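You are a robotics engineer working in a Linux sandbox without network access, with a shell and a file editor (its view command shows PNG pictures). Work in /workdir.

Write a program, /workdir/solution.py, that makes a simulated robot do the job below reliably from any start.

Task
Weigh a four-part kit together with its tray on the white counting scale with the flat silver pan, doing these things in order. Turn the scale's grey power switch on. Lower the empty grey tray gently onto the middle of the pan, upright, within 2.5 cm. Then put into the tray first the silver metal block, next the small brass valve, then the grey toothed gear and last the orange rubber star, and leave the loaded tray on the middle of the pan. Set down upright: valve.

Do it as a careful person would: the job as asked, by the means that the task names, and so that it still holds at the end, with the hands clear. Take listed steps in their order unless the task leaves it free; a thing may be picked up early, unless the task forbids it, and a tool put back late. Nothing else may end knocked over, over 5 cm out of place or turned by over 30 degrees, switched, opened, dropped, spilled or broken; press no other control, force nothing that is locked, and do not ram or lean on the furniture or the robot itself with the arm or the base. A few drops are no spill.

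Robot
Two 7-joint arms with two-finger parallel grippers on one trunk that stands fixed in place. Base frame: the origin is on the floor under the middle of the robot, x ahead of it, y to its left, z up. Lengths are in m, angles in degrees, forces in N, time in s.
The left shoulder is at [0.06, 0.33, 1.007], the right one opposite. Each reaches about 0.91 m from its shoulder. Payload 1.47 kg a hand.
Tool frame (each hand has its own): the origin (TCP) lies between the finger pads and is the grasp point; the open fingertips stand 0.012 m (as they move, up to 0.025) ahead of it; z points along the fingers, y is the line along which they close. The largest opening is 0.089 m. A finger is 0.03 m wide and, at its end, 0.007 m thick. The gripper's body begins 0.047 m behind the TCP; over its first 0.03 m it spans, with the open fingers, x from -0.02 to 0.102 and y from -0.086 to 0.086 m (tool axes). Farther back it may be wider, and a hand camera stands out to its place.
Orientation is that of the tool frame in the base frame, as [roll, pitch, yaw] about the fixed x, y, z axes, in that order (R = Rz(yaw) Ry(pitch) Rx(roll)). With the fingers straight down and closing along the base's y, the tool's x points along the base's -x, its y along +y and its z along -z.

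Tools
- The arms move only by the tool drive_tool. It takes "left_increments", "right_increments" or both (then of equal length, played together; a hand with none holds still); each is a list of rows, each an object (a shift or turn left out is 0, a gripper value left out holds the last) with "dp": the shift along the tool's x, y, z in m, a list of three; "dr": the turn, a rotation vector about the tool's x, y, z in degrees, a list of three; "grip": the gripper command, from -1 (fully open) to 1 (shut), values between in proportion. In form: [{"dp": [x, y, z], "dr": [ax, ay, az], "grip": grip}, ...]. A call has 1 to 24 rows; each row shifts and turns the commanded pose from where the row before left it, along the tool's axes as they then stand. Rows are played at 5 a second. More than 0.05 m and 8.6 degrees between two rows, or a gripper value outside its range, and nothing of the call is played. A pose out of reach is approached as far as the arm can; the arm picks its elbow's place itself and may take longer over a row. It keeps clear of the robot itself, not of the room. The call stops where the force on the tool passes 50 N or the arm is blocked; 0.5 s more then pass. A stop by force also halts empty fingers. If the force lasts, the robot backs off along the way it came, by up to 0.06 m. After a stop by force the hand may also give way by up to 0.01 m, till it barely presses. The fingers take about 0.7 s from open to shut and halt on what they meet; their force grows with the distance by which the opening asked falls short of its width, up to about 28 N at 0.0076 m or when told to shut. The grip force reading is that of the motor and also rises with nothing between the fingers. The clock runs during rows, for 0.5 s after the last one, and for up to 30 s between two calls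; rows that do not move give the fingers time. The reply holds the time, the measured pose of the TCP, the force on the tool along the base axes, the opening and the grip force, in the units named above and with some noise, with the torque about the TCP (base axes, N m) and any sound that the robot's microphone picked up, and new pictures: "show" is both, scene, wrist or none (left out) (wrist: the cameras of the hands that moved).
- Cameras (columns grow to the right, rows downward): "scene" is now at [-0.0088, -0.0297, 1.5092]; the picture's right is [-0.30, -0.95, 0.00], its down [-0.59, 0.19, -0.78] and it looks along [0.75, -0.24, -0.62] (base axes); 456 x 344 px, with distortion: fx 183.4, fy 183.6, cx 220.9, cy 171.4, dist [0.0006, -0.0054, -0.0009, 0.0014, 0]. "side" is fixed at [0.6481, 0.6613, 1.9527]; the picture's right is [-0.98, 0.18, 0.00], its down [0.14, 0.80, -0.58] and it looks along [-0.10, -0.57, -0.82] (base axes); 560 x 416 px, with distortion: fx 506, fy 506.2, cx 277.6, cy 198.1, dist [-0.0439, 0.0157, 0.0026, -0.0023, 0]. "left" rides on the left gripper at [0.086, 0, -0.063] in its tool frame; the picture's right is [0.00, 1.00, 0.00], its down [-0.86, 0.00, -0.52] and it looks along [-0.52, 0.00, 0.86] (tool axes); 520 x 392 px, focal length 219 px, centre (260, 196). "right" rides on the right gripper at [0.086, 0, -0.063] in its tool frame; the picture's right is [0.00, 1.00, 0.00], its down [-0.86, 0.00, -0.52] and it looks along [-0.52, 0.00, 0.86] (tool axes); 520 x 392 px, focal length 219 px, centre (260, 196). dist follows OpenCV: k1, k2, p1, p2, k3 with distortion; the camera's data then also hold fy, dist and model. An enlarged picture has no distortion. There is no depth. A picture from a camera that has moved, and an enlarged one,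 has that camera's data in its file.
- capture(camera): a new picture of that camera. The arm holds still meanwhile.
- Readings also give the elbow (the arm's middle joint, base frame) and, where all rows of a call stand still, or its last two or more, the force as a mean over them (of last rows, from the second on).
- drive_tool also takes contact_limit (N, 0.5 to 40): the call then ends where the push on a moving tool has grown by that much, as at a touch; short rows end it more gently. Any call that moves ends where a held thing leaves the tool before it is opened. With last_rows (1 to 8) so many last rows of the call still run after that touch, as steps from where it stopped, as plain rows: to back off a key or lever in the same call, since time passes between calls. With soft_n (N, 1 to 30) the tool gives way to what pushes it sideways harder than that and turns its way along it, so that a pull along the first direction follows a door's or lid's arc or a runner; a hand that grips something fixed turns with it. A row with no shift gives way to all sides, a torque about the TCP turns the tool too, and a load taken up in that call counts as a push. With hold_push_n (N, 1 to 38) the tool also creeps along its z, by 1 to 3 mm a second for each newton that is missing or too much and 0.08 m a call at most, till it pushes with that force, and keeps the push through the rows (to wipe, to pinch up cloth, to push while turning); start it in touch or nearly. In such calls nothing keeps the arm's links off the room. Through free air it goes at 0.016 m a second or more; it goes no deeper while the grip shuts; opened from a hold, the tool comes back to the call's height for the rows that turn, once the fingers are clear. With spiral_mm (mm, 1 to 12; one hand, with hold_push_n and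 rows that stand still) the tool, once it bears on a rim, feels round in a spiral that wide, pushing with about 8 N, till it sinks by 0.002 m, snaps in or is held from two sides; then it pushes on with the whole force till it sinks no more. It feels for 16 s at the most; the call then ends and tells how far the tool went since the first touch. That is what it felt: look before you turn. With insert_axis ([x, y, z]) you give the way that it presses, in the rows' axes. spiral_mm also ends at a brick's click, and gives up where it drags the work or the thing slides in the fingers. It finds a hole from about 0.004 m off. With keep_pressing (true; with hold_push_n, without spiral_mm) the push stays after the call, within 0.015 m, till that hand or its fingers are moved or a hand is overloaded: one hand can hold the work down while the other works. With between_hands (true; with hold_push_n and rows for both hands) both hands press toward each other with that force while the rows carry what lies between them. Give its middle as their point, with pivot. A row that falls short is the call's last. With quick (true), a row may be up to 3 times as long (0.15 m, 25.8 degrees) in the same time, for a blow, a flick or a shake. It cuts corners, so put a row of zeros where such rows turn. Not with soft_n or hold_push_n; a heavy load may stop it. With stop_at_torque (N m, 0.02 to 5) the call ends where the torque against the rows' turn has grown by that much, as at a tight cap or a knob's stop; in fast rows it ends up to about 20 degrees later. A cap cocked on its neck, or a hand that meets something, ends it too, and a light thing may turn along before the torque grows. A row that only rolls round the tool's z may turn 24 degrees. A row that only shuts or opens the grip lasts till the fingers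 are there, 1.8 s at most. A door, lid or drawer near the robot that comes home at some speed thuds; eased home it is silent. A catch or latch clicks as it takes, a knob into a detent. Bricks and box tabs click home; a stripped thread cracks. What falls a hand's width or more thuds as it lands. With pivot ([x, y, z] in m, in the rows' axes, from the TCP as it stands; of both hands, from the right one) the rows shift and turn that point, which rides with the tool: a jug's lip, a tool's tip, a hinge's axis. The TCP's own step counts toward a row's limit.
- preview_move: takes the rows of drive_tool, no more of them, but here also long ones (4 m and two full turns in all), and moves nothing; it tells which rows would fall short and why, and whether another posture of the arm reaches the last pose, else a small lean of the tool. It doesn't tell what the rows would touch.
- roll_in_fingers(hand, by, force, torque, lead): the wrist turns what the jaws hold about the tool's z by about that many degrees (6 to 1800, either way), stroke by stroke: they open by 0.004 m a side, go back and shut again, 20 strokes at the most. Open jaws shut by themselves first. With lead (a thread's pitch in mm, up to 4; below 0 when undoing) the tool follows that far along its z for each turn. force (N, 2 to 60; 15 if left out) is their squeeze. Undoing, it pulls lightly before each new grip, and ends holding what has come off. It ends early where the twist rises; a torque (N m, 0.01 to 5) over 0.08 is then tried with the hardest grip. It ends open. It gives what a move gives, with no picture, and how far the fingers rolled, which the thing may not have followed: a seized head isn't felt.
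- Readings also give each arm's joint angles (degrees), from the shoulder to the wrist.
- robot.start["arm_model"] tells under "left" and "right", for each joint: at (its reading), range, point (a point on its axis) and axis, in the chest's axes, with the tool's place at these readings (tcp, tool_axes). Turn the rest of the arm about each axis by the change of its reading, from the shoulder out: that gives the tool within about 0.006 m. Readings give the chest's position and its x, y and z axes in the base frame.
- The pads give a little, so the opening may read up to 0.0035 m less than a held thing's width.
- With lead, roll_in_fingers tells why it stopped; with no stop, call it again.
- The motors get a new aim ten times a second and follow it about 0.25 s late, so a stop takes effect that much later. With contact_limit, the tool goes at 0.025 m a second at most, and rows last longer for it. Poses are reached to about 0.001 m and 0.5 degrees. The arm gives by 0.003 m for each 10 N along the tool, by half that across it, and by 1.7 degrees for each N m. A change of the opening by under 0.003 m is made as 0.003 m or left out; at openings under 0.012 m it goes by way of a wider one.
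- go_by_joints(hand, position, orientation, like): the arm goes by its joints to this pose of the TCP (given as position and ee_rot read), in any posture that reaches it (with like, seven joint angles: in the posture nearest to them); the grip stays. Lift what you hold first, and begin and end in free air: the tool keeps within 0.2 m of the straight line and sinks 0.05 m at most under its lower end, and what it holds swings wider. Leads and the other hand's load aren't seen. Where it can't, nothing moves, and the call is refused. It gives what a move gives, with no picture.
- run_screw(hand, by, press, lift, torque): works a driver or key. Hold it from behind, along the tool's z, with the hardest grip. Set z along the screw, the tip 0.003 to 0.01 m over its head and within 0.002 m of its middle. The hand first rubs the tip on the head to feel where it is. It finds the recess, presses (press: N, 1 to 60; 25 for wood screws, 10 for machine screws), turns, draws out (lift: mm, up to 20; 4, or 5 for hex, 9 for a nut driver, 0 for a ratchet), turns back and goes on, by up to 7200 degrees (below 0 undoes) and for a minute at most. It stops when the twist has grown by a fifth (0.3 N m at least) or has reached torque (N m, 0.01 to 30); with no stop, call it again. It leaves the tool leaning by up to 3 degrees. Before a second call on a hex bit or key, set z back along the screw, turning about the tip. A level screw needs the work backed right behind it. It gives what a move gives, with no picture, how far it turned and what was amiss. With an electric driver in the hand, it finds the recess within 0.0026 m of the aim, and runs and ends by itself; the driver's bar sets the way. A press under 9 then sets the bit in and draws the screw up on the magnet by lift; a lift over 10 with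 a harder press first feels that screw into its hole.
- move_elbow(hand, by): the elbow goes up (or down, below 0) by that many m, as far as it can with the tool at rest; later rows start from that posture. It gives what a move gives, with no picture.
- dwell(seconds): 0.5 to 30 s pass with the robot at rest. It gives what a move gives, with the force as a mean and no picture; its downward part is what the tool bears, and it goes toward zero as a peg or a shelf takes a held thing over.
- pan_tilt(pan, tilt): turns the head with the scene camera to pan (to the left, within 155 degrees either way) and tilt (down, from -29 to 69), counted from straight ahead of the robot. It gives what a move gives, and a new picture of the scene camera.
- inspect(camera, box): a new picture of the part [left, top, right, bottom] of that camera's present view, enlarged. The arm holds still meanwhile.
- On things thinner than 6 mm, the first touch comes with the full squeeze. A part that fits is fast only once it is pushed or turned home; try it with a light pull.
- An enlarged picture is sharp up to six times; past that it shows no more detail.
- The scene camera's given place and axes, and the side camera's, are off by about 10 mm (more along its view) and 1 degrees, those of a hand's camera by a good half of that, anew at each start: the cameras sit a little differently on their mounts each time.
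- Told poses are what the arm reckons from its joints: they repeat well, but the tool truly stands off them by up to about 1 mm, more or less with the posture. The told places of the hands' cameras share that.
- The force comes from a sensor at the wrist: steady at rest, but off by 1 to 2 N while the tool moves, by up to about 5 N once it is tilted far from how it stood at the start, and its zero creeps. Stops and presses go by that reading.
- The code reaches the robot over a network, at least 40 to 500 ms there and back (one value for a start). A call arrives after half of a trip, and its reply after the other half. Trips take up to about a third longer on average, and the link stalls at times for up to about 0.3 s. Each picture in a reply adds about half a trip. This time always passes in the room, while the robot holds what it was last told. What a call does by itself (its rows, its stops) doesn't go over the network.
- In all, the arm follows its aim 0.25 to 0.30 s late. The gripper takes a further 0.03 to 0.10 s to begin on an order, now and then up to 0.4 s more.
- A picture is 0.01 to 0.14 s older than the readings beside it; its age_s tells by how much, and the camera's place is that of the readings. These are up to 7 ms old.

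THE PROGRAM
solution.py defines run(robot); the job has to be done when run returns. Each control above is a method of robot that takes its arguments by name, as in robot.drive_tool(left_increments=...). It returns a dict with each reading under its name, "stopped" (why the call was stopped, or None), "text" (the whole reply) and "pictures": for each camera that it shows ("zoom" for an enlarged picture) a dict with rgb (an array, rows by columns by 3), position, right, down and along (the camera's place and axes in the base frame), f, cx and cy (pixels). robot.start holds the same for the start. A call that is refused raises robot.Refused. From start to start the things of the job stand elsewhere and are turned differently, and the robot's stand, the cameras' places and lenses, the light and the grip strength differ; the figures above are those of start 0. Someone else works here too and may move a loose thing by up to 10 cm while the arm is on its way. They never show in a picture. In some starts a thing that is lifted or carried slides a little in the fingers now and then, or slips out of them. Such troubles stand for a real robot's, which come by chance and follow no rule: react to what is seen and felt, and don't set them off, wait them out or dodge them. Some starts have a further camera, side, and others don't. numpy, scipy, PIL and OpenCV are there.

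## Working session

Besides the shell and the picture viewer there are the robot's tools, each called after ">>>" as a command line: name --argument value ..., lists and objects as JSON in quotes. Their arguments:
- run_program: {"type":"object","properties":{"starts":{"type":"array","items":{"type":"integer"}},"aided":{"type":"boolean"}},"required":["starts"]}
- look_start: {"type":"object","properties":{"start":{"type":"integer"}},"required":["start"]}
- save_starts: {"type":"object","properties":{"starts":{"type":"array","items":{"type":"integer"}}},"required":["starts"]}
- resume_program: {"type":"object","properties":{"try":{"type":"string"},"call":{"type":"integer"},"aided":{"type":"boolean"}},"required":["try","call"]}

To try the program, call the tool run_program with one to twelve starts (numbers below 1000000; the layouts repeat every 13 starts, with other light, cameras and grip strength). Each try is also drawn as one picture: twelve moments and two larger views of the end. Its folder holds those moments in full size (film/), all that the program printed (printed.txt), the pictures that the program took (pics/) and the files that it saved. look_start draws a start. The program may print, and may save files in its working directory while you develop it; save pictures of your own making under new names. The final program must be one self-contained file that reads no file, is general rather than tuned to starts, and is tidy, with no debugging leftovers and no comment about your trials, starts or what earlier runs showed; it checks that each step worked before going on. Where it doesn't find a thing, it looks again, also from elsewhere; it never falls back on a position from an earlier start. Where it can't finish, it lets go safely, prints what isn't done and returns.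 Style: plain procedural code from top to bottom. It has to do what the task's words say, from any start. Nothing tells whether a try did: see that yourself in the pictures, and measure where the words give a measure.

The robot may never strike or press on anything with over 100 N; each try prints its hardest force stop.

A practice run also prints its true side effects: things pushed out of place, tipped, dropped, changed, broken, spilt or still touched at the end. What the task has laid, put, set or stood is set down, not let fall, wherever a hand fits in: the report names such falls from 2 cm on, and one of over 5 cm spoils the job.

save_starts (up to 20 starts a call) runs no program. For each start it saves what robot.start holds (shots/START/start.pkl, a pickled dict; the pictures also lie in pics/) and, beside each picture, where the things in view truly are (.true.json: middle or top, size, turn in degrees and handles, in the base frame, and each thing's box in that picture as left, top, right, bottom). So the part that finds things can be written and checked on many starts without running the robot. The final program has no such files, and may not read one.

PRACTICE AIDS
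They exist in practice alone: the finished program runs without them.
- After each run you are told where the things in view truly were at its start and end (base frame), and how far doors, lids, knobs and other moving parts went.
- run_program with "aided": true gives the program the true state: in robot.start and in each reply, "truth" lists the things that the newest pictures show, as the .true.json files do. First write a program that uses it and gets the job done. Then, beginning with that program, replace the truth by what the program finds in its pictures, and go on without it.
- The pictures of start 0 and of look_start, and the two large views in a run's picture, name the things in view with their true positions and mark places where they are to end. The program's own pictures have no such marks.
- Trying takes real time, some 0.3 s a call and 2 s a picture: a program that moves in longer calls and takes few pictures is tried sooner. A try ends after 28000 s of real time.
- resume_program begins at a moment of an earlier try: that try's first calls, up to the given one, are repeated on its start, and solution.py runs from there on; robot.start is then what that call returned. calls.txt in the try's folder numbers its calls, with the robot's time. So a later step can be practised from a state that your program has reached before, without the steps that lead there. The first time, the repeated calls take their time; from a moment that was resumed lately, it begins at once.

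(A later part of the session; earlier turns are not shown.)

```bash
cd /workdir && cat src/1_shapes.py src/2_motion.py
```

```text
"""Weigh a four-part kit with its tray on the counting scale.

Lengths are in m and angles in degrees. Things are found by matching their outlines in the hand
cameras' pictures, and every move is checked against simple solids of what was found.
"""
import itertools
from collections import namedtuple
from functools import partial

import cv2
import numpy as np
from scipy.optimize import least_squares
from scipy.spatial.transform import Rotation

HANDS = ("left", "right")
MACHINES = ("scale", "tester")
KIT = ("block", "valve", "gear", "star")
SHOULDER = {"left": np.array([0.06, 0.33, 1.007]), "right": np.array([0.06, -0.33, 1.007])}
UP = np.array([0.0, 0.0, 1.0])
BENCH = 0.8             # height of the work top
TRAVEL = BENCH + 0.22   # lowest height of a hand on its way
PAN = 0.126             # top of the pan above the bench
TRAY_FLOOR = 0.004
WIDEST = 0.0887         # the gripper's largest opening
LET_GO = 0.01           # how much wider the fingers open to let go
HOVER = 0.075           # how far over a grip or a goal the hand stops for a last look

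# How the tool may stand to a thing: its lean, and how far off their middle the pads take it.
STANCES = ([(lean, 0) for lean in range(-24, 49, 8)]
           + [(lean, -0.008) for lean in (16, 24, 32, 40)] + [(-16, 0.008), (-24, 0.008)])

Place = namedtuple("Place", "shape at yaw")     # `at` is the middle of the thing's foot
Sighting = namedtuple("Sighting", "score place")
Grip = namedtuple("Grip", "yaws width low high offset stances rights", defaults=[(0, 0), STANCES, False])
Plan = namedtuple("Plan", "cost hand grip opening pick put goal")

now = {}        # the newest readings
world = {}      # the Place of each thing as it was last seen


class Trouble(Exception):
    """A step of the job cannot be finished."""


# ---------------------------------------------------------------- what the things are like

def rectangle(half_x, half_y, x=0.0, y=0.0):
    return np.array([(1, 1), (-1, 1), (-1, -1), (1, -1)]) * (half_x, half_y) + (x, y)


def wheel(count, corners):
    """An outline made of `count` repeats of corners given as (angle, radius)."""
    angle, radius = np.array([(360 * k / count + a, r) for k in range(count) for a, r in corners]).T
    return radius[:, None] * np.column_stack([np.cos(np.radians(angle)), np.sin(np.radians(angle))])


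def circle(radius, x=0.0, y=0.0):
    return wheel(24, [(0, radius)]) + (x, y)


def lattice(xs, ys, zs):
    return np.array(list(itertools.product(xs, ys, zs)), float)


def cuboid(length, width, height, least, *marks):
    """The block as it lies on one of its faces."""
    return dict(solids=[(0, 0, length / 2, width / 2, 0, height)], deck=(length / 2, width / 2, height),
                outlines=[(height, rectangle(length / 2 - 0.0005, width / 2 - 0.0005), *marks)],
                repeat=360 if marks else 180, least=least,
                grips=[Grip((0, 180), width, height - 0.036, height),
                       Grip((90, 270), length, height - 0.036, height)])


ANY_YAW = tuple(range(0, 360, 10))

# solids: upright prisms (x, y, half length, half width, added radius, top).
# deck: a level top that other things may lie on (half length, half width, height).
# outlines: level edges (height, closed lines). repeat: the turn after which they look the same.
# least: how well they must fit a picture. colour: what must show at the first of them.
# grips: the tool's yaws, the width held and the heights between which the pads may bear.
SHAPES = {
    "scale": dict(
        solids=[(0, 0, 0.132, 0.15, 0.01, 0.11), (0, 0, 0.119, 0.139, 0, PAN),
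                (-0.147, 0.005, 0.01, 0.011, 0, 0.052), (-0.147, -0.055, 0.01, 0.011, 0, 0.052),
                (-0.157, 0.103, 0.015, 0.015, 0, 0.059)],
        outlines=[(PAN, rectangle(0.119, 0.139))]
        + [(0.003, rectangle(0.0115, 0.0105, x, y)) for x in (-0.1035, 0.1035) for y in (-0.1705, 0.1705)],
        deck=(0.14, 0.16, PAN), repeat=180, least=0.16),
    "tester": dict(
        solids=[(0.01, 0, 0.15, 0.19, 0, 0.116), (0, 0, 0.042, 0.165, 0, 0.35),
                (0, 0, 0.01, 0.01, 0.055, 0.46), (-0.15, 0.075, 0.02, 0.05, 0, 0.06)],
        outlines=[(0.114, rectangle(0.07, 0.09))]
        + [(0.003, rectangle(0.0115, 0.0105, x, -0.2005)) for x in (-0.1075, 0.1265)],
        deck=(0.15, 0.19, 0.112), repeat=360, least=0.12),
    "silencer": dict(
        solids=[(0, 0, 0.038, 0.052, 0.01, 0.053), (-0.0145, 0.0305, 0, 0, 0.01, 0.063)],
        outlines=[(0.027, rectangle(0.047, 0.0615)), (0.062, circle(0.0065, -0.0145, 0.0305)),
                  (0.053, rectangle(0.028, 0.0175, 0, -0.024))], repeat=360, least=0.22),
    "tray": dict(
        solids=[(x, 0, 0.002, 0.08, 0, 0.04) for x in (-0.098, 0.098)]
        + [(0, y, 0.1, 0.004, 0, 0.04) for y in (-0.08, 0.08)],
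        outlines=[(0.04, rectangle(0.1, 0.083), rectangle(0.096, 0.076))],
        deck=(0.096, 0.076, TRAY_FLOOR), repeat=180, least=0.32,
        grips=[Grip((yaw,), 0.004, 0.009, 0.04, (x, 0)) for x in (-0.098, 0.098) for yaw in (90, 270)]
        + [Grip((yaw,), 0.004, 0.009, 0.04, (0, y)) for y in (-0.078, 0.078) for yaw in (0, 180)]),
    "block": cuboid(0.07, 0.05, 0.045, 0.42, circle(0.004, -0.027, 0.017), circle(0.004, 0.027, 0.017)),
    "block upside down": cuboid(0.07, 0.05, 0.045, 0.56),
    "block on its side": cuboid(0.07, 0.045, 0.05, 0.56),
    "block on its end": cuboid(0.05, 0.045, 0.07, 0.56),
    "valve": dict(
        solids=[(0, 0, 0, 0, 0.019, 0.04), (0, 0, 0, 0, 0.008, 0.058)],
        outlines=[(0.04, circle(0.0147)), (0.056, circle(0.0076))], colour="brass", repeat=0, least=0.33,
        grips=[Grip(ANY_YAW, 0.032, 0.016, 0.04)]),
    "fallen valve": dict(
        solids=[(0, 0, 0.02, 0.019, 0, 0.033), (0.028, 0, 0.009, 0.008, 0, 0.025)],
        outlines=[(0.0165, np.array([(x, side * y) for side in (1, -1) for x, y in
                                     [(-0.02, 0.018), (-0.006, 0.018), (-0.006, 0.015), (0.02, 0.015),
                                      (0.02, 0.0076), (0.036, 0.0076)][::side]]))],
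        colour="brass", repeat=360, least=0.33,
        grips=[Grip((0,), 0.032, 0.004, 0.033, (0.014, 0), [(-30, 0)], True),
               Grip((180,), 0.032, 0.004, 0.033, (0.014, 0), [(58, 0)], True),
               Grip((0,), 0.032, 0.004, 0.033, (0.011, 0)), Grip((180,), 0.032, 0.004, 0.033, (0.011, 0))]),
    "gear": dict(
        solids=[(0, 0, 0, 0, 0.03, 0.018)],
        outlines=[(0.012, wheel(18, [(-7, 0.0243), (-2.8, 0.0298), (2.8, 0.0298), (7, 0.0243)])),
                  (0.018, circle(0.0135))], repeat=20, least=0.21,
        grips=[Grip(ANY_YAW, 0.059, 0.0025, 0.012)]),
    "star": dict(
        solids=[(0, 0, 0, 0, 0.022, 0.014)],
        outlines=[(0.014, wheel(6, [(-19, 0.011), (-9, 0.022), (9, 0.022), (19, 0.011)]))],
        colour="red", repeat=60, least=0.28,
        grips=[Grip(tuple(y + d for y in range(0, 360, 60) for d in (-10, 0, 10)), 0.041, 0.0025, 0.014)]),
}
WAYS_TO_LIE = {"block": ("block", "block upside down", "block on its side", "block on its end"),
               "valve": ("valve", "fallen valve")}
VALVE_BASE = np.array([-0.02, 0.0, 0.0165])     # the middle of a fallen valve's base

# Patches of the work place in the scale's frame as (colour, weight, points): the scale's top and
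# panel, the pad and panel of the tester beside it, the bench top, and the gap before its edge.
WORK_PLACE = [("white", 2, lattice(np.linspace(-0.12, 0.12, 7), np.linspace(-0.14, 0.14, 7), [0.12])),
              ("blue", 1, lattice([-0.141], np.linspace(-0.12, 0.06, 5), np.linspace(0.025, 0.09, 5))),
              ("red", 1, lattice(np.linspace(-0.02, 0.1, 5), np.linspace(0.58, 0.74, 5), [0.114])),
              ("blue", 1, lattice([-0.101], np.linspace(0.55, 0.8, 5), np.linspace(0.025, 0.09, 5))),
              ("teal", 1, lattice(np.linspace(-0.12, 0.08, 5), np.linspace(0.19, 0.44, 5), [0])),
              ("teal", 1, lattice(np.linspace(-0.225, -0.16, 6), np.linspace(-0.1, 0.8, 8), [0])),
              ("teal", -1, lattice(np.linspace(-0.36, -0.27, 6), np.linspace(-0.1, 0.8, 8), [0]))]
TESTER = (0.04, 0.66, 0)    # about where the tester's pad is

# The power switch in the scale's frame: where its axis meets the front panel, and its blade.
SWITCH = np.array([-0.142, 0.103, 0.043])
BLADE = Grip((0, 180), 0.012, 0.011, 0.03)
OFF, ON = -45, 45
SWITCH_OPENING = 0.028
SWITCH_STANCES = ((180, 60), (180, 67), (180, 50), (0, -41), (0, -33), (0, -25))     # yaw and lean

# Where in the tray each part goes by preference, along the scale's axes: the tall ones at the back.
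TRAY_SPOTS = {"block": (0.042, -0.046), "valve": (0.048, 0.046), "gear": (-0.026, 0.04),
              "star": (-0.036, -0.042)}


def turn(axis, angle):
    return Rotation.from_euler(axis, angle, degrees=True).as_matrix()


def wrap(angle):
    return (angle + 180) % 360 - 180


def heading(vector):
    return np.degrees(np.arctan2(vector[..., 1], vector[..., 0]))


def on(place, local):
    """Points given in a thing's own frame, in the base frame."""
    return place.at + np.asarray(local, float) @ turn("z", place.yaw).T


def within(place, points):
    """Points given in the base frame, in a thing's own frame."""
    return (points - place.at) @ turn("z", place.yaw)


def distance_to(points, places):
    """How far each point is from the nearest solid. The solids reach down without end, so a
    point that is clear of them can be reached from straight above."""
    nearest = np.ones(points.shape[:-1], np.float32)
    for place in places:
        local = within(place, points.reshape(-1, 3)).astype(np.float32).T
        for x, y, half_x, half_y, radius, top in SHAPES[place.shape]["solids"]:
            dx, dy, dz = abs(local[0] - x) - half_x, abs(local[1] - y) - half_y, local[2] - top
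            side = np.hypot(dx.clip(0), dy.clip(0)) + np.maximum(dx, dy).clip(None, 0) - radius
            gap = np.hypot(side.clip(0), dz.clip(0)) + np.maximum(side, dz).clip(None, 0)
            nearest = np.minimum(nearest, gap.reshape(nearest.shape))
    return nearest


def top_of(place):
    return place.at[2] + max(solid[-1] for solid in SHAPES[place.shape]["solids"])


def others(name=None):
    return [place for key, place in world.items() if key != name]


def higher_than(height, places):
    return [place for place in places if top_of(place) > height + 0.003]

# ---------------------------------------------------------------- the hand and the arm

def tool_axes(yaw, lean=0.0):
    """Fingers down with the camera's side toward `yaw`, then leant so that they point that way."""
    return turn("z", yaw) @ turn("y", -lean) @ np.diag([1.0, -1.0, -1.0])


def fingertip(opening):
    """How far the fingertips stand ahead of the TCP; they swing on links as they close."""
    return np.sqrt(0.055 ** 2 - (opening / 2 - 0.0089) ** 2) - 0.03


def hand_points(opening):
    """Points on the gripper's skin, in the tool frame."""
    tip, half = fingertip(opening), opening / 2
    across = np.linspace(-0.016, 0.016, 5)
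    knuckle = np.linspace((half + 0.018, tip - 0.04), (0.053 + 0.37 * opening, tip - 0.071), 5)
    one_side = [lattice(across, [half, half + 0.007], [tip]),
                lattice(across[::2], [half + 0.013], tip - np.array([0.01, 0.02, 0.03, 0.04])),
                lattice(across[::4], [half], tip - np.array([0.012, 0.025, 0.04])),
                [(x, y, z) for x in (-0.007, 0.007) for y, z in knuckle]]
    for z in np.linspace(-0.047, -0.15, 6):
        thick = np.interp(-z, (0.047, 0.15), (0.023, 0.038))
        one_side += [lattice([-thick, thick], [0.008, 0.025, 0.042], [z]), lattice([0], [0.052], [z])]
    one_side += [lattice([0], [0.008, 0.028], [-0.047]),
                 lattice([-0.057], [0.015], [-0.08, -0.1, -0.125]),
                 [(x, 0.014, z) for x, z in ((0.078, -0.076), (0.095, -0.061), (0.108, -0.083))]]
    points = np.vstack(one_side)
    return np.vstack([points, points * (1, -1, 1)])


def arm_line(hand, at, axes):
    """The wrist's joint centre, and points along the wrist and the forearm with the elbow up."""
    z = axes[..., 2]
    neck = at - 0.247 * z
    inward = SHOULDER[hand] + 0.25 * UP - neck
    inward = inward - z * (inward * z).sum(-1, keepdims=True)
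    wrist = neck + 0.076 * inward / np.linalg.norm(inward, axis=-1, keepdims=True)
    elbow = (wrist + SHOULDER[hand]) / 2 + 0.1 * UP
    line = [at - 0.19 * z, neck] + [wrist + k * (elbow - wrist) for k in (0, 0.2, 0.4, 0.6)]
    return wrist, np.stack(line, -2)


def stretch(hand, at, axes):
    return np.linalg.norm(arm_line(hand, at, axes)[0] - SHOULDER[hand], axis=-1)


def in_reach(hand, at, axes):
    """A quick estimate; the robot's own preview has the last word."""
    return (abs(stretch(hand, at, axes) - 0.404) < 0.234) & (abs(twist(hand, at, axes)) < 160)


def twist(hand, at, axes):
    """The tool's yaw counted from the arm's direction, which is about what the last joint reads."""
    yaw = np.arctan2(axes[..., 1, 0] + axes[..., 0, 1], axes[..., 0, 0] - axes[..., 1, 1])
    return wrap(np.degrees(yaw) - heading(at - SHOULDER[hand]))


def clearance(hand, at, axes, points, places):
    """The least gap between the things and the arm with these tool points, for each pose."""
    gap = distance_to(at[..., None, :] + points @ np.swapaxes(axes, -1, -2), places).min(-1)
    thickness = np.array([0.042, 0.046, 0.06, 0.06, 0.06, 0.06])
    return np.minimum(gap, (distance_to(arm_line(hand, at, axes)[1], places) - thickness).min(-1))


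# ---------------------------------------------------------------- moving

def ask(robot, control, **arguments):
    reply = getattr(robot, control)(**arguments)
    now.update(reply)
    return reply


def pose(hand):
    return np.array(now[hand + "_position"]), turn("xyz", now[hand + "_ee_rot"])


def opening_of(hand):
    return now[hand + "_opening"]


def rows_through(start, poses, step, swing):
    rows = []
    for (at, axes), (next_at, next_axes) in zip([start] + poses, poses):
        spin = Rotation.from_matrix(axes.T @ next_axes).as_rotvec(degrees=True)
        count = int(max(np.linalg.norm(next_at - at) / step, np.linalg.norm(spin) / swing)) + 1
        for k in range(count):
            here = axes @ Rotation.from_rotvec(spin * k / count, degrees=True).as_matrix()
            rows.append({"dp": ((next_at - at) @ here / count).tolist(), "dr": (spin / count).tolist()})
    return rows


def drive(robot, hand, poses, step=0.045, swing=8.0, **options):
    """Goes through the poses in straight lines. Returns why it was stopped, or None."""
    rows = rows_through(pose(hand), poses, step, swing) + [{"dp": [0, 0, 0]}] * 2
    for first in range(0, len(rows), 24):
        reply = ask(robot, "drive_tool", **{hand + "_increments": rows[first:first + 24]}, **options)
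        if reply["stopped"]:
            return reply["stopped"]
    return None


def shift(robot, hand, by, step=0.02, **options):
    at, axes = pose(hand)
    return drive(robot, hand, [(at + by, axes)], step, **options)


def set_fingers(robot, hand, opening):
    command = float(np.clip(1 - 2 * opening / WIDEST, -1, 1))
    ask(robot, "drive_tool", **{hand + "_increments": [{"grip": command}] * 2})


def playable(robot, hand, poses):
    """Whether the arm can follow these poses from where it is."""
    rows = rows_through(pose(hand), poses, 2.0, 100.0)
    try:
        return "fall short" not in robot.preview_move(**{hand + "_increments": rows})["text"]
    except robot.Refused:
        return False


def between(hand, start, goal, count):
    """Poses on the straight line to the goal, turning the way round that the last joint allows."""
    ends = []
    for at, axes in (start, goal):
        angle = twist(hand, at, axes)
        if np.allclose(axes, pose(hand)[1]) and np.allclose(at[:2], pose(hand)[0][:2]):
            joint = now[hand + "_joint angles"][6] * (1 if hand == "left" else -1)
            angle = joint + wrap(angle - joint)
        yaw = angle + heading(at - SHOULDER[hand])
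        tilt = Rotation.from_matrix(tool_axes(yaw).T @ axes).as_rotvec()
        ends.append(np.r_[at, yaw, tilt])
    return [(p[:3], tool_axes(p[3]) @ Rotation.from_rotvec(p[4:]).as_matrix())
            for p in np.linspace(*ends, count + 1)[1:]]


def climb(hand, start, height=TRAVEL):
    """Poses from start straight up to the height, drawing in where the arm would be too short."""
    (at, axes), poses = start, [start]
    for z in np.arange(at[2], height, 0.025):
        at = np.r_[at[:2], min(z + 0.025, height)]
        while stretch(hand, at, axes) > 0.636:
            at = at + 0.004 * (SHOULDER[hand] - at) * (1, 1, 0)
        poses.append((at, axes))
    return poses


def straightened(poses):
    """The same way without the poses that lie on a straight line between their neighbours."""
    bends = [b for a, b, c in zip(poses, poses[1:], poses[2:])
             if np.linalg.norm(np.cross(b[0] - a[0], c[0] - b[0])) > 1e-5]
    return bends + poses[-1:]


def route(hand, start, goal, points, places):
    """Poses from start up, across and down to the goal, going higher or drawing in toward the
    robot where something is in the way. None if there is no such way."""
    def gaps(poses, places):
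        return clearance(hand, *map(np.array, zip(*poses)), points, places)

    tall = higher_than(TRAVEL, places)
    for pull, rise in itertools.product((0, 0.2, 0.4), (0, 0.02, 0.04, 0.06)):
        up, down = climb(hand, start, TRAVEL + rise), climb(hand, goal, TRAVEL + rise)
        at, axes = between(hand, up[-1], down[-1], 2)[0]
        via = (at + pull * (SHOULDER[hand] - at) * (1, 1, 0), axes)
        across = between(hand, up[-1], via, 12) + between(hand, via, down[-1], 12)
        if (max(stretch(hand, *step) for step in across) < 0.645
                and gaps(across, places).min() > min(0.022, gaps([up[-1], down[-1]], tall).min() - 0.002)
                and all(g.min() > min(0.01, g[0] - 0.002) for g in (gaps(up, places), gaps(down, places)))):
            return straightened(up) + across[5::6] + straightened(down[::-1])
    return None


def way_to(hand, goal):
    return route(hand, pose(hand), goal, hand_points(WIDEST), others())


def park(robot, hand):
    """Takes the hand up and out to its own side, and the arm back to its elbow-up posture."""
    side = 1 if hand == "left" else -1
    goal = (SHOULDER[hand] + (0.19, 0.22 * side, 0.18), tool_axes(30 * side))
    if np.linalg.norm(pose(hand)[0] - goal[0]) > 0.03:
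        drive(robot, hand, way_to(hand, goal) or climb(hand, pose(hand)))
    posture = [-49 * side, -32, 0, 105, 0, 104, -19 * side]
    if np.linalg.norm(pose(hand)[0] - goal[0]) < 0.06 and not np.allclose(now[hand + "_joint angles"], posture, atol=35):
        try:
            ask(robot, "go_by_joints", hand=hand, position=goal[0].tolist(), like=posture,
                orientation=Rotation.from_matrix(goal[1]).as_euler("xyz", degrees=True).tolist())
        except robot.Refused:
            pass


def make_way_for(robot, hand):
    park(robot, "right" if hand == "left" else "left")
```

```bash
cd /workdir && cat src/3_vision.py src/4_find.py
```

```text
# ---------------------------------------------------------------- pictures

CAMERA = np.array([0.086, 0.0, -0.063])     # a hand camera's place in the tool frame
GAZE = np.array([-0.38, 0.0, 0.925])        # the middle of what it sees past the fingers
mounts = {}                                 # each hand camera's measured shift and turn


def as_view(picture, camera):
    """A picture with its camera's data and a mask of where it shows the room, not the hand."""
    view = dict(camera=camera, rgb=picture["rgb"], position=np.array(picture["position"]),
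                axes=np.column_stack([picture[key] for key in ("right", "down", "along")]),
                lens=np.array([[picture["f"], 0, picture["cx"] - 0.5],
                               [0, picture.get("fy", picture["f"]), picture["cy"] - 0.5], [0, 0, 1]]),
                mask=np.ones(picture["rgb"].shape[:2], np.uint8))
    if "dist" in picture:
        view["rgb"] = cv2.undistort(view["rgb"], view["lens"], np.array(picture["dist"]))
    if camera in HANDS:
        at, axes = pose(camera)
        points = hand_points(opening_of(camera))
        points = points[(points[:, 2] > -0.065) & (points[:, 0] < 0.03) & (abs(points[:, 1]) >= opening_of(camera) / 2)]
        for side in (1, -1):
            pixels = project(view, at + points[side * points[:, 1] > 0] @ axes.T)
            cv2.fillConvexPoly(view["mask"], cv2.convexHull(pixels.astype(np.int32)), 0)
        view["mask"][-30:] = 0
        view["mask"] = cv2.erode(view["mask"], np.ones((21, 21), np.uint8))
    return view


def camera_pose(view, mount=None):
    mount = mounts.get(view["camera"], np.zeros(6)) if mount is None else mount
    return (view["position"] + view["axes"] @ mount[:3],
            view["axes"] @ Rotation.from_rotvec(mount[3:]).as_matrix())


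def project(view, points):
    position, axes = camera_pose(view)
    pixels = (points - position) @ axes @ view["lens"].T
    return pixels[..., :2] / pixels[..., 2:].clip(1e-3)


def flattened(view, corner, across, down, size):
    """The picture redrawn on a plane, pixel (i, j) at corner + i * across + j * down, and a mask
    of where it is seen."""
    position, axes = camera_pose(view)
    to_picture = view["lens"] @ axes.T @ np.column_stack([across, down, corner - position])
    image = cv2.warpPerspective(view["rgb"], to_picture, size, flags=cv2.WARP_INVERSE_MAP | cv2.INTER_CUBIC,
                                borderMode=cv2.BORDER_REPLICATE)
    seen = cv2.warpPerspective(view["mask"], to_picture, size, flags=cv2.WARP_INVERSE_MAP)
    depth = to_picture[2, 0] * np.arange(size[0]) + to_picture[2, 1] * np.arange(size[1])[:, None]
    return image, (seen > 0) & (depth + to_picture[2, 2] > 0.02)


def photograph(robot, camera):
    return as_view(ask(robot, "capture", camera=camera)["pictures"][camera], camera)


def look_at(robot, hand, target, eye, yaw):
    """A view of the target from as near to `eye` and `yaw` as the hand can go, or None."""
    inward = (SHOULDER[hand] - eye) * (1, 1, 0) / np.linalg.norm((SHOULDER[hand] - eye)[:2])
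    options = lattice(np.arange(0, 0.36, 0.04), np.arange(-120, 121, 20), np.arange(0, 71, 10))
    eyes = eye + options[:, :1] * inward
    axes = tool_axes(yaw + options[:, 1], options[:, 2])
    at = eyes - axes @ CAMERA
    sight = (target - eyes) / np.linalg.norm(target - eyes, axis=1, keepdims=True)
    askew = np.degrees(np.arccos(((axes @ GAZE) * sight).sum(1).clip(-1, 1)))
    cost = options[:, 0] / 0.04 + abs(options[:, 1]) / 30 + (askew / 12) ** 2
    usable = (askew < 30) & in_reach(hand, at, axes) & (at[:, 2] > BENCH + 0.09)
    usable &= clearance(hand, at, axes, hand_points(WIDEST), others()) > 0.04
    if usable.any():
        make_way_for(robot, hand)
    for k in [k for k in np.argsort(cost) if usable[k]][:12]:
        way = way_to(hand, (at[k], axes[k]))
        if way and playable(robot, hand, way):
            drive(robot, hand, way)
            return photograph(robot, hand)
    return None


def landmarks(view):
    """Rays to the corners and marks in a view, in the camera's axes, and their descriptions."""
    position, axes = camera_pose(view)
    corner, steps = np.r_[position[:2] - 0.4, BENCH + 0.02], 0.0008 * np.eye(3)[:2]
    image, seen = flattened(view, corner, *steps, (1000, 1000))
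    sift = cv2.SIFT_create(1200, contrastThreshold=0.02, enable_precise_upscale=True)
    found = sift.detect(image, cv2.erode(seen.astype(np.uint8), np.ones((11, 11), np.uint8)))
    upright = {p.pt: cv2.KeyPoint(*p.pt, p.size, 0, p.response, p.octave) for p in found if p.size < 12}
    found, descriptions = sift.compute(image, list(upright.values()))
    rays = (corner + np.array([p.pt for p in found]).reshape(-1, 2) @ steps - position) @ axes
    return rays / np.linalg.norm(rays, axis=1, keepdims=True), descriptions


def calibrate(views):
    """Measures how the hand cameras truly sit: rays to the same mark must meet. False if the
    views share too few marks for that."""
    marks = [landmarks(view) for view in views]
    pairs, rays = [], []
    for i, j in itertools.combinations(range(len(views)), 2):
        apart = np.linalg.norm(views[i]["position"] - views[j]["position"])
        if 0.03 < apart < 0.5 and min(len(marks[i][0]), len(marks[j][0])) > 1:
            for best, second in cv2.BFMatcher().knnMatch(marks[i][1], marks[j][1], k=2):
                if best.distance < 0.75 * second.distance:
                    pairs.append((i, j))
                    rays.append((marks[i][0][best.queryIdx], marks[j][0][best.trainIdx]))
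    if len(pairs) < 100:
        return False
    pairs, rays = np.array(pairs), np.array(rays)

    def misses(values, keep):
        mount = dict(zip(HANDS, values.reshape(2, 6)))
        positions, axes = map(np.array, zip(*[camera_pose(v, mount[v["camera"]]) for v in views]))
        a, b = np.einsum("nkij,nkj->kni", axes[pairs[keep]], rays[keep])
        base = positions[pairs[keep, 1]] - positions[pairs[keep, 0]]
        spread = np.sqrt((np.cross(a, base) ** 2 + np.cross(b, base) ** 2).sum(1))
        return (np.cross(a, b) * base).sum(1) / spread

    values = np.zeros(12)
    for limit in (0.04, 0.015, 0.005):
        keep = abs(misses(values, slice(None))) < limit
        values = least_squares(lambda v: np.r_[misses(v, keep), 0.1 * v], values, loss="cauchy",
                               f_scale=limit / 4, x_scale=0.01).x
    mounts.update(zip(HANDS, values.reshape(2, 6)))
    return True



# ---------------------------------------------------------------- finding things

def colour_share(view, colour, points):
    """The share of each row of points at which the picture shows this colour."""
    red, green, blue = cv2.split(cv2.blur(view["rgb"], (3, 3)).astype(np.float32) + 10)
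    bright = np.maximum(0.85 * green, 1.15 * np.median(green[view["mask"] > 0]))
    shown = {"white": (np.minimum(red, blue) > bright) & (red < 1.2 * green),
             "teal": (green > 1.2 * red) & (blue > 1.12 * red) & (blue < 1.15 * green),
             "blue": (blue > 1.25 * green) & (blue > 1.5 * red),
             "red": red > 1.35 * green,
             "brass": (np.minimum(red, green) > 1.2 * blue) & (red > green) & (red < 1.45 * green)}[colour]
    x, y = np.moveaxis(project(view, points).round().clip(-1, shown.shape[::-1]).astype(int), -1, 0)
    return np.pad(shown * view["mask"], (0, 1))[y, x].mean(-1)


def rough_scale(views):
    """The scale's place to a few centimetres, from the colours of the whole work place."""
    best, spread = np.array([0.55, 0, 0]), np.array([0.55, 0.85, 90])
    for counts in ((29, 43, 37), (9, 9, 9), (9, 9, 9)):
        trials = best + spread * lattice(*[np.linspace(-1, 1, count) for count in counts])
        feet, scores = trials * (1, 1, 0) + BENCH * UP, np.zeros(len(trials))
        for colour, weight, points in WORK_PLACE:
            points = feet[:, None] + points @ turn("z", -trials[:, 2])
            scores += weight * np.mean([colour_share(view, colour, points) for view in views], 0)
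        best, spread = trials[scores.argmax()], 2.8 * spread / (np.array(counts) - 1)
    return Sighting(scores.max() / 2.6, Place("scale", feet[scores.argmax()], best[2]))


def edge_field(view, corner, step, size):
    """The edges of a picture redrawn on a level plane, as their doubled direction with a length
    of about 1 on any clear edge, be it faint or strong."""
    image, seen = flattened(view, corner, (step, 0, 0), (0, step, 0), size)
    if not seen.any():
        return None
    image = cv2.GaussianBlur(np.sqrt(image.astype(np.float32) + 10), (0, 0), 0.7)
    dx, dy = cv2.Scharr(image, -1, 1, 0) / 32, cv2.Scharr(image, -1, 0, 1) / 32
    power = (dx * dx + dy * dy).sum(2)
    level = cv2.dilate(power, np.ones((3, 3))) + 3 * np.median(power[seen]) + 0.001
    return np.dstack([(dx * dx - dy * dy).sum(2), 2 * (dx * dy).sum(2)]) * (seen / level)[..., None]


def edge_points(lines, step):
    """Points along closed lines, each with the line's doubled normal direction and a weight."""
    rows = []
    for corners in lines:
        sides = np.roll(corners, -1, 0) - corners
        lengths = np.linalg.norm(sides, axis=1)
        for corner, side, length in zip(corners, sides, lengths):
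            count = int(2 * length / step) + 1
            rows += [(*(corner + side * (k + 0.5) / count), np.radians(2 * heading(side) + 180),
                      length / count / np.sqrt(lengths.sum())) for k in range(count)]
    return np.array(rows)


def stencil(points, yaw, step, half):
    """The edge field that an outline with this yaw would give."""
    pixels = points[:, :2] @ turn("z", yaw)[:2, :2].T / step + half
    angle = points[:, 2] + np.radians(2 * yaw)
    value = np.column_stack([np.cos(angle), np.sin(angle)]) * points[:, 3:]
    image = np.zeros((2 * half + 1, 2 * half + 1, 2), np.float32)
    for corner in ((0, 0), (0, 1), (1, 0), (1, 1)):
        cell = pixels.astype(int) + corner
        np.add.at(image, (cell[:, 1], cell[:, 0]), value * (1 - abs(pixels - cell)).prod(1, keepdims=True))
    return image


def radius_of(shape):
    return max(np.linalg.norm(np.vstack(lines), axis=1).max() for _, *lines in SHAPES[shape]["outlines"])


def grid_steps(shape):
    """How far apart the places and the yaws are that a search for the shape tries first."""
    step = 0.001 + radius_of(shape) / 80
    return step, np.degrees(1.5 * step / radius_of(shape))


def match(shape, views, middle, cells, step, yaws):
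    """How well the shape fits the pictures for each yaw and each place on a level grid round
    `middle`, as [yaw, y, x]; 1 is just enough. Each outline is judged by the views that show it best."""
    outlines = [(height, edge_points(lines, step)) for height, *lines in SHAPES[shape]["outlines"]]
    half = int(radius_of(shape) / step) + 2
    corner, size = middle - (half + cells) * step * np.array([1, 1, 0]), (2 * (half + cells) + 1,) * 2
    fields = {height: [edge_field(view, corner + height * UP, step, size) for view in views]
              for height in dict(outlines)}
    witnesses = int(np.clip((len(views) + 1) // 2, 1, 3))
    scores = np.zeros((len(yaws), 2 * cells + 1, 2 * cells + 1), np.float32)
    for (k, yaw), (height, points) in itertools.product(enumerate(yaws), outlines):
        image = stencil(points, yaw, step, half)
        fits = [cv2.matchTemplate(field, image, cv2.TM_CCORR) for field in fields[height] if field is not None]
        scores[k] += np.sort(fits, 0)[-witnesses:].sum(0)
    scores /= witnesses * sum(points[:, 3].sum() for _, points in outlines) * SHAPES[shape]["least"]
    return scores


def best_fit(shape, views, middle, reach, step, yaws, allowed=None):
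    """The best place on the grid, taken as the middle of its peak. `allowed` may rule places out."""
    cells = round(reach / step)
    scores = match(shape, views, middle, cells, step, yaws)
    if allowed:
        ys, xs = np.nonzero(scores.max(0) > 0.8)
        scores[:, ys, xs] *= allowed(middle + step * np.column_stack([xs - cells, ys - cells, 0 * xs]))
    peak = np.array(np.unravel_index(scores.argmax(), scores.shape))
    top = np.argwhere(scores >= scores.max() - 0.1 * abs(scores.max()))
    top = top[(abs(top - peak) <= 3).all(1)]
    k, y, x = np.average(top, 0, scores[tuple(top.T)] - 0.9 * abs(scores.max()) + 1e-6)
    at = middle + step * np.array([x - cells, y - cells, 0])
    return Sighting(scores.max(), Place(shape, at, np.interp(k, range(len(yaws)), yaws)))


def refined(place, views):
    """The place measured on ever finer grids."""
    step, swing = grid_steps(place.shape)
    while step > 0.001:
        yaws = place.yaw + swing * np.linspace(-1, 1, 9 if SHAPES[place.shape]["repeat"] else 1)
        place = best_fit(place.shape, views, place.at, 3 * step, step / 2, yaws).place
        step, swing = step / 2, swing / 2
    return place


def fit_near(place, views, reach):
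    """The best fit within the reach and a few degrees of where a thing is thought to be."""
    step, swing = grid_steps(place.shape)
    return best_fit(place.shape, views, place.at, reach, step, place.yaw + swing * np.arange(-4, 5))


def is_there(place, view):
    """Whether a close view, which may show only a part of a thing, still has it in its place."""
    score, seen = fit_near(place, [view], 0.012)
    return score > 0.3 and np.linalg.norm(seen.at - place.at) < 0.005


def neighbours(name):
    """What a thing can neither be inside nor, where it has a deck, be under."""
    return [place for key, place in world.items() if key != name and (name in KIT or key in MACHINES)]


def ground(name, points):
    """The height at which the named thing would stand at each of these points."""
    height = np.full(len(points), BENCH)
    for place in neighbours(name):
        half_x, half_y, top = SHAPES[place.shape].get("deck", (0, 0, 0))
        over = (abs(within(place, points)[:, :2]) < (half_x, half_y)).all(1)
        height[over] = np.maximum(height[over], place.at[2] + top)
    return height


def could_be(name, shape, views, feet):
    """For each of the feet, whether the thing has ground and room there and shows its colour."""
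    possible = abs(ground(name, feet) - feet[:, 2]) < 0.001
    possible &= distance_to(feet + 0.012 * UP, neighbours(name)) > 0.005
    if "colour" in SHAPES[shape]:
        points = feet[:, None] + np.pad(circle(0.011)[::3], ((0, 0), (0, 1)))
        points = points + SHAPES[shape]["outlines"][0][0] * UP
        possible &= sum(colour_share(view, SHAPES[shape]["colour"], points) > 0.3 for view in views) > 0
    return possible


def locate(name, views, around, reach=0.13):
    """Looks for a thing round a point, in each way that it may lie and on all that it may lie on.
    Notes its place if it is found."""
    span = np.linspace(-reach, reach, 41)
    levels = sorted(set(ground(name, around + lattice(span, span, [0]))), key=lambda z: abs(z - around[2]))
    best = Sighting(1.0, None)
    for level, shape in itertools.product(levels, WAYS_TO_LIE.get(name, [name])):
        step, swing = grid_steps(shape)
        seen = best_fit(shape, views, np.r_[around[:2], level], reach, step,
                        np.arange(0, SHAPES[shape]["repeat"] or 1, swing), partial(could_be, name, shape, views))
        best = max(best, seen, key=lambda sighting: sighting.score)
        if best.score > 1.15:
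            break
    if best.place:
        world[name] = refined(best.place, views)
    return best.place is not None
```

```bash
cd /workdir && cat src/5_look.py src/6_plan.py
```

```text
# ---------------------------------------------------------------- looking over the bench

# Views in the scale's frame: hand, target on the bench, the camera's place, the tool's yaw.
SURVEY = [("right", (0.0, -0.3), (-0.03, -0.3, 0.38), 0),
          ("right", (-0.08, -0.22), (-0.17, -0.28, 0.36), -80),
          ("right", (-0.12, 0.0), (-0.27, -0.05, 0.3), 0),
          ("right", (-0.08, 0.18), (-0.16, 0.12, 0.34), 100),
          ("right", (0.0, 0.28), (-0.02, 0.24, 0.35), 20),
          ("left", (-0.16, 0.58), (-0.25, 0.56, 0.33), 0),
          ("left", (-0.12, 0.4), (-0.2, 0.38, 0.33), 80),
          ("left", (0.03, 0.32), (0.06, 0.3, 0.33), 0),
          ("left", (-0.04, 0.28), (-0.08, 0.24, 0.33), -100),
          ("left", (-0.13, 0.15), (-0.25, 0.17, 0.3), 0)]
SEARCH = [(-0.05, 0.3, 0), (0, 0, PAN), (-0.19, 0, 0), (0, -0.3, 0), (-0.18, 0.6, 0), (0.2, 0.3, 0)]


def find_work_place(robot):
    """Finds the machines roughly; if the first pictures don't show them, with the arms out of
    the way and the head turned this way and that."""
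    score, scale = rough_scale([as_view(picture, camera) for camera, picture in robot.start["pictures"].items()])
    for pan in (0, -45, 45):
        if score < 1:
            for hand in HANDS:
                park(robot, hand)
            head = as_view(ask(robot, "pan_tilt", pan=pan, tilt=45)["pictures"]["scene"], "scene")
            score, scale = rough_scale([head, photograph(robot, "left" if pan > 0 else "right")])
    if score < 1:
        raise Trouble("the scale was not found")
    world.update(scale=scale, tester=Place("tester", on(scale, TESTER), scale.yaw))


def survey(robot):
    """Goes over the bench with both hand cameras and notes where everything stands."""
    find_work_place(robot)
    views = []
    for higher in (0, 0.04):
        scale = world["scale"]
        views += filter(None, (look_at(robot, hand, on(scale, (*target, 0)), on(scale, eye) + higher * UP,
                                       scale.yaw + yaw) for hand, target, eye, yaw in SURVEY))
        if calibrate(views):
            fits = [fit_near(world[name], views, 0.06) for name in MACHINES]
            if min(fit.score for fit in fits) > 1:
                break
    else:
        raise Trouble("the scale and the tester beside it are not seen clearly")
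    world.update((fit.place.shape, refined(fit.place, views)) for fit in fits)
    locate("tray", views, on(world["scale"], (0, -0.3, 0)), 0.25)
    locate("silencer", views, on(world["scale"], (0.1, 0.32, 0)), 0.2)
    for name in KIT:
        locate(name, views, on(world["scale"], (-0.03, 0.3, 0)), 0.37)


def look_round(robot, target):
    """Takes views of a place from three sides, and notes afresh where the things near it stand."""
    hand = min(HANDS, key=lambda hand: np.linalg.norm(target - SHOULDER[hand]))
    outward = heading(target - SHOULDER[hand])
    set_fingers(robot, hand, WIDEST)
    views = [look_at(robot, hand, target, target + turn("z", outward) @ eye, outward + yaw)
             for eye, yaw in [((0, 0, 0.29), 0), ((-0.1, 0.08, 0.29), 40), ((-0.1, -0.08, 0.29), -40)]]
    views = [view for view in views if view]
    for name in ("tray",) + KIT:
        if name in world and np.linalg.norm((world[name].at - target)[:2]) < 0.12:
            if not locate(name, views, world[name].at):
                del world[name]
    return views


def search(robot, name, likely=None):
    """Looks for a thing where it is likely to be, and then all over the bench."""
    world.pop(name, None)
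    targets = [on(world["scale"], spot) for spot in SEARCH]
    for target in targets if likely is None else [likely] + targets:
        if locate(name, look_round(robot, target), target, 0.3):
            return
    raise Trouble("the %s was not found" % name)


def find_missing(robot):
    for name in ("tray",) + KIT:
        if name not in world:
            search(robot, name)


# ---------------------------------------------------------------- planning a pick and a put

def spot_grid(frame, height, xs, ys, yaws, wish, spread):
    """Feet, yaws and costs of a grid of spots in a thing's frame; the cost grows away from `wish`."""
    grid = lattice(xs, ys, yaws)
    cost = (np.linalg.norm(grid[:, :2] - wish, axis=1) / spread) ** 2
    return on(frame, grid * (1, 1, 0) + height * UP), frame.yaw + grid[:, 2], cost


def tray_is_on_pan():
    return abs(world["tray"].at[2] - BENCH - PAN) < 0.002


def spots_for(name, aside):
    """Where a thing may be set down: the tray on the middle of the pan, a part in the tray, or
    else on the open bench beside the scale, which is also where a fallen valve is stood up."""
    scale, tray = world["scale"], world["tray"]
    if aside or world[name].shape == "fallen valve":
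        return spot_grid(scale, 0, np.linspace(-0.18, 0.06, 13), np.linspace(0.27, 0.39, 7),
                         range(0, 360, 30), (-0.1, 0.31), 0.06)
    if name != "tray":
        wish = (turn("z", scale.yaw - tray.yaw) @ (*TRAY_SPOTS[name], 0))[:2]
        return spot_grid(tray, TRAY_FLOOR, np.linspace(-0.068, 0.068, 35), np.linspace(-0.052, 0.052, 27),
                         range(0, 360, 15), wish, 0.012)
    if tray_is_on_pan():
        return spot_grid(scale, PAN, [0], [0], [tray.yaw - scale.yaw], (0, 0), 1)
    feet, yaws, _ = spot_grid(scale, PAN, [0], [0], range(0, 360, 90), (0, 0), 1)
    return feet, yaws, np.array([20, 0, 20, 0])     # by preference long side along long side


def hold_offset(grip, lean, setback=0.0):
    """From the foot of what is gripped to the TCP, for a tool with yaw 0: the pads reach down as
    far as they may, and the part of them that bears is centred on the thing."""
    pad = lattice(np.linspace(-0.015, 0.015, 16), [0], fingertip(grip.width) - np.linspace(0, 0.03, 16))
    pad = pad @ tool_axes(0, lean).T
    height = grip.low - pad[:, 2].min()
    return np.array([setback - pad[pad[:, 2] + height <= grip.high, 0].mean(), 0, height])


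def skin_points(shape):
    """Points all over the underside of a thing, in its own frame."""
    points = []
    for x, y, half_x, half_y, radius, _ in SHAPES[shape]["solids"]:
        rings = [circle(radius, x, y)[::2], circle(radius / 2, x, y)[::4]]
        points += rings if radius else [lattice(np.linspace(x - half_x, x + half_x, 4),
                                                np.linspace(y - half_y, y + half_y, 4), [0])[:, :2]]
    return np.pad(np.vstack(points), ((0, 0), (0, 1)))


def crowding(gap, roomy=0.014):
    """The cost of passing something closely; no pass at all under 2 mm."""
    return np.where(gap < 0.002, np.inf, 14 * (1 - gap / roomy).clip(0) ** 2)


def strain(hand, at, axes):
    """The cost of poses near the end of the arm's reach or of its last joint."""
    lifted = at + HOVER * UP
    cost = ((stretch(hand, lifted, axes) - 0.6).clip(0) / 0.02) ** 2 + (twist(hand, at, axes) / 110) ** 4
    return np.where(in_reach(hand, at, axes) & in_reach(hand, lifted, axes), cost, np.inf)


def best_poses(hand, at, axes, cost, opening, places):
    """The cheapest two of these poses as (cost, index), with their strain and crowding added."""
    cost, points, rated = cost + strain(hand, at, axes), hand_points(opening), []
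    for batch in np.array_split(np.argsort(cost), len(cost) // 300 + 1):
        batch = batch[np.isfinite(cost[batch])]
        if not len(batch) or (len(rated) == 2 and cost[batch[0]] > rated[-1][0]):
            break
        total = cost[batch] + crowding(clearance(hand, at[batch], axes[batch], points, places))
        rated = sorted(rated + [pair for pair in zip(total, batch) if np.isfinite(pair[0])])[:2]
    return rated


def plans_for(name, hand, spots):
    """Ways for this hand to take the thing and set it down at one of the spots."""
    thing, (feet, yaws, spot_costs) = world[name], spots
    by_pick, by_put = higher_than(thing.at[2], others(name)), higher_than(feet[0, 2], neighbours(name))
    skin = feet[:, None] + skin_points(thing.shape) @ turn("z", -yaws)
    spot_costs = spot_costs + crowding(distance_to(skin, by_put).min(1))
    plans = []
    for grip, (lean, setback) in [(g, stance) for g in SHAPES[thing.shape]["grips"] for stance in g.stances]:
        at = turn("z", grip.yaws) @ hold_offset(grip, lean, setback) + (*grip.offset, 0)
        axes = tool_axes(np.array(grip.yaws), lean)
        pick_at, pick_axes = on(thing, at), turn("z", thing.yaw) @ axes
        swing = abs(wrap(twist(hand, pick_at, pick_axes) - twist(hand, *pose(hand)))) / 200
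        picks = sorted((cost + 0.04 / (opening - grip.width), k, opening)
                       for opening in np.minimum(grip.width + np.array([0.024, 0.012]), WIDEST)
                       for cost, k in best_poses(hand, pick_at, pick_axes, swing, opening, by_pick))
        if not picks:
            continue
        if grip.rights:
            at, axes = (at - VALVE_BASE) @ turn("y", 90), turn("y", -90) @ axes
        shape = name if grip.rights else thing.shape
        put_at, put_axes = feet + turn("z", yaws) @ at[0], turn("z", yaws) @ axes[0]
        puts = best_poses(hand, put_at, put_axes, spot_costs, grip.width + LET_GO, by_put)
        stance_cost = (lean / 20) ** 2 + 600 * abs(setback) + 40 * (shape == "fallen valve")
        for (pick_cost, i, opening), (put_cost, j) in itertools.product(picks[:2], puts):
            plans.append(Plan(pick_cost + put_cost + stance_cost, hand, grip, opening,
                              (pick_at[i], pick_axes[i]), (put_at[j], put_axes[j]),
                              Place(shape, feet[j], yaws[j] + grip.yaws[0] - grip.yaws[i])))
    return plans


def carrying_way(name, plan, start):
    """The way from `start` to over the plan's goal. A tray that is on the pan is only slid."""
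    if name == "tray" and tray_is_on_pan():
        return [plan.put]
    at, axes = plan.pick
    load = (on(world[name], skin_points(world[name].shape)) - at) @ axes
    points = np.vstack([hand_points(plan.grip.width), load])
    return route(plan.hand, start, (plan.put[0] + HOVER * UP, plan.put[1]), points, others(name))


def is_near(hand, goal):
    at, axes = pose(hand)
    return np.linalg.norm(at - goal[0]) < 0.012 and Rotation.from_matrix(axes.T @ goal[1]).magnitude() < 0.25


def choose_plan(robot, name, aside):
    """The cheapest plan that an arm can follow, and the way to over its grip."""
    spots = spots_for(name, aside)
    plans = sorted((plan for hand in HANDS for plan in plans_for(name, hand, spots)), key=lambda p: p.cost)
    for count in (12, 60):
        for plan in plans[:count]:
            hover = climb(plan.hand, plan.pick, plan.pick[0][2] + HOVER * (2 if name == "tray" else 1))[-1]
            way = [hover] if is_near(plan.hand, hover) else way_to(plan.hand, hover)
            onward = way and carrying_way(name, plan, plan.pick)
            if onward:
                make_way_for(robot, plan.hand)
                if playable(robot, plan.hand, way + [plan.pick] + onward + [plan.put]):
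                    return plan, way
        for hand in HANDS:
            park(robot, hand)
    return None, None
```

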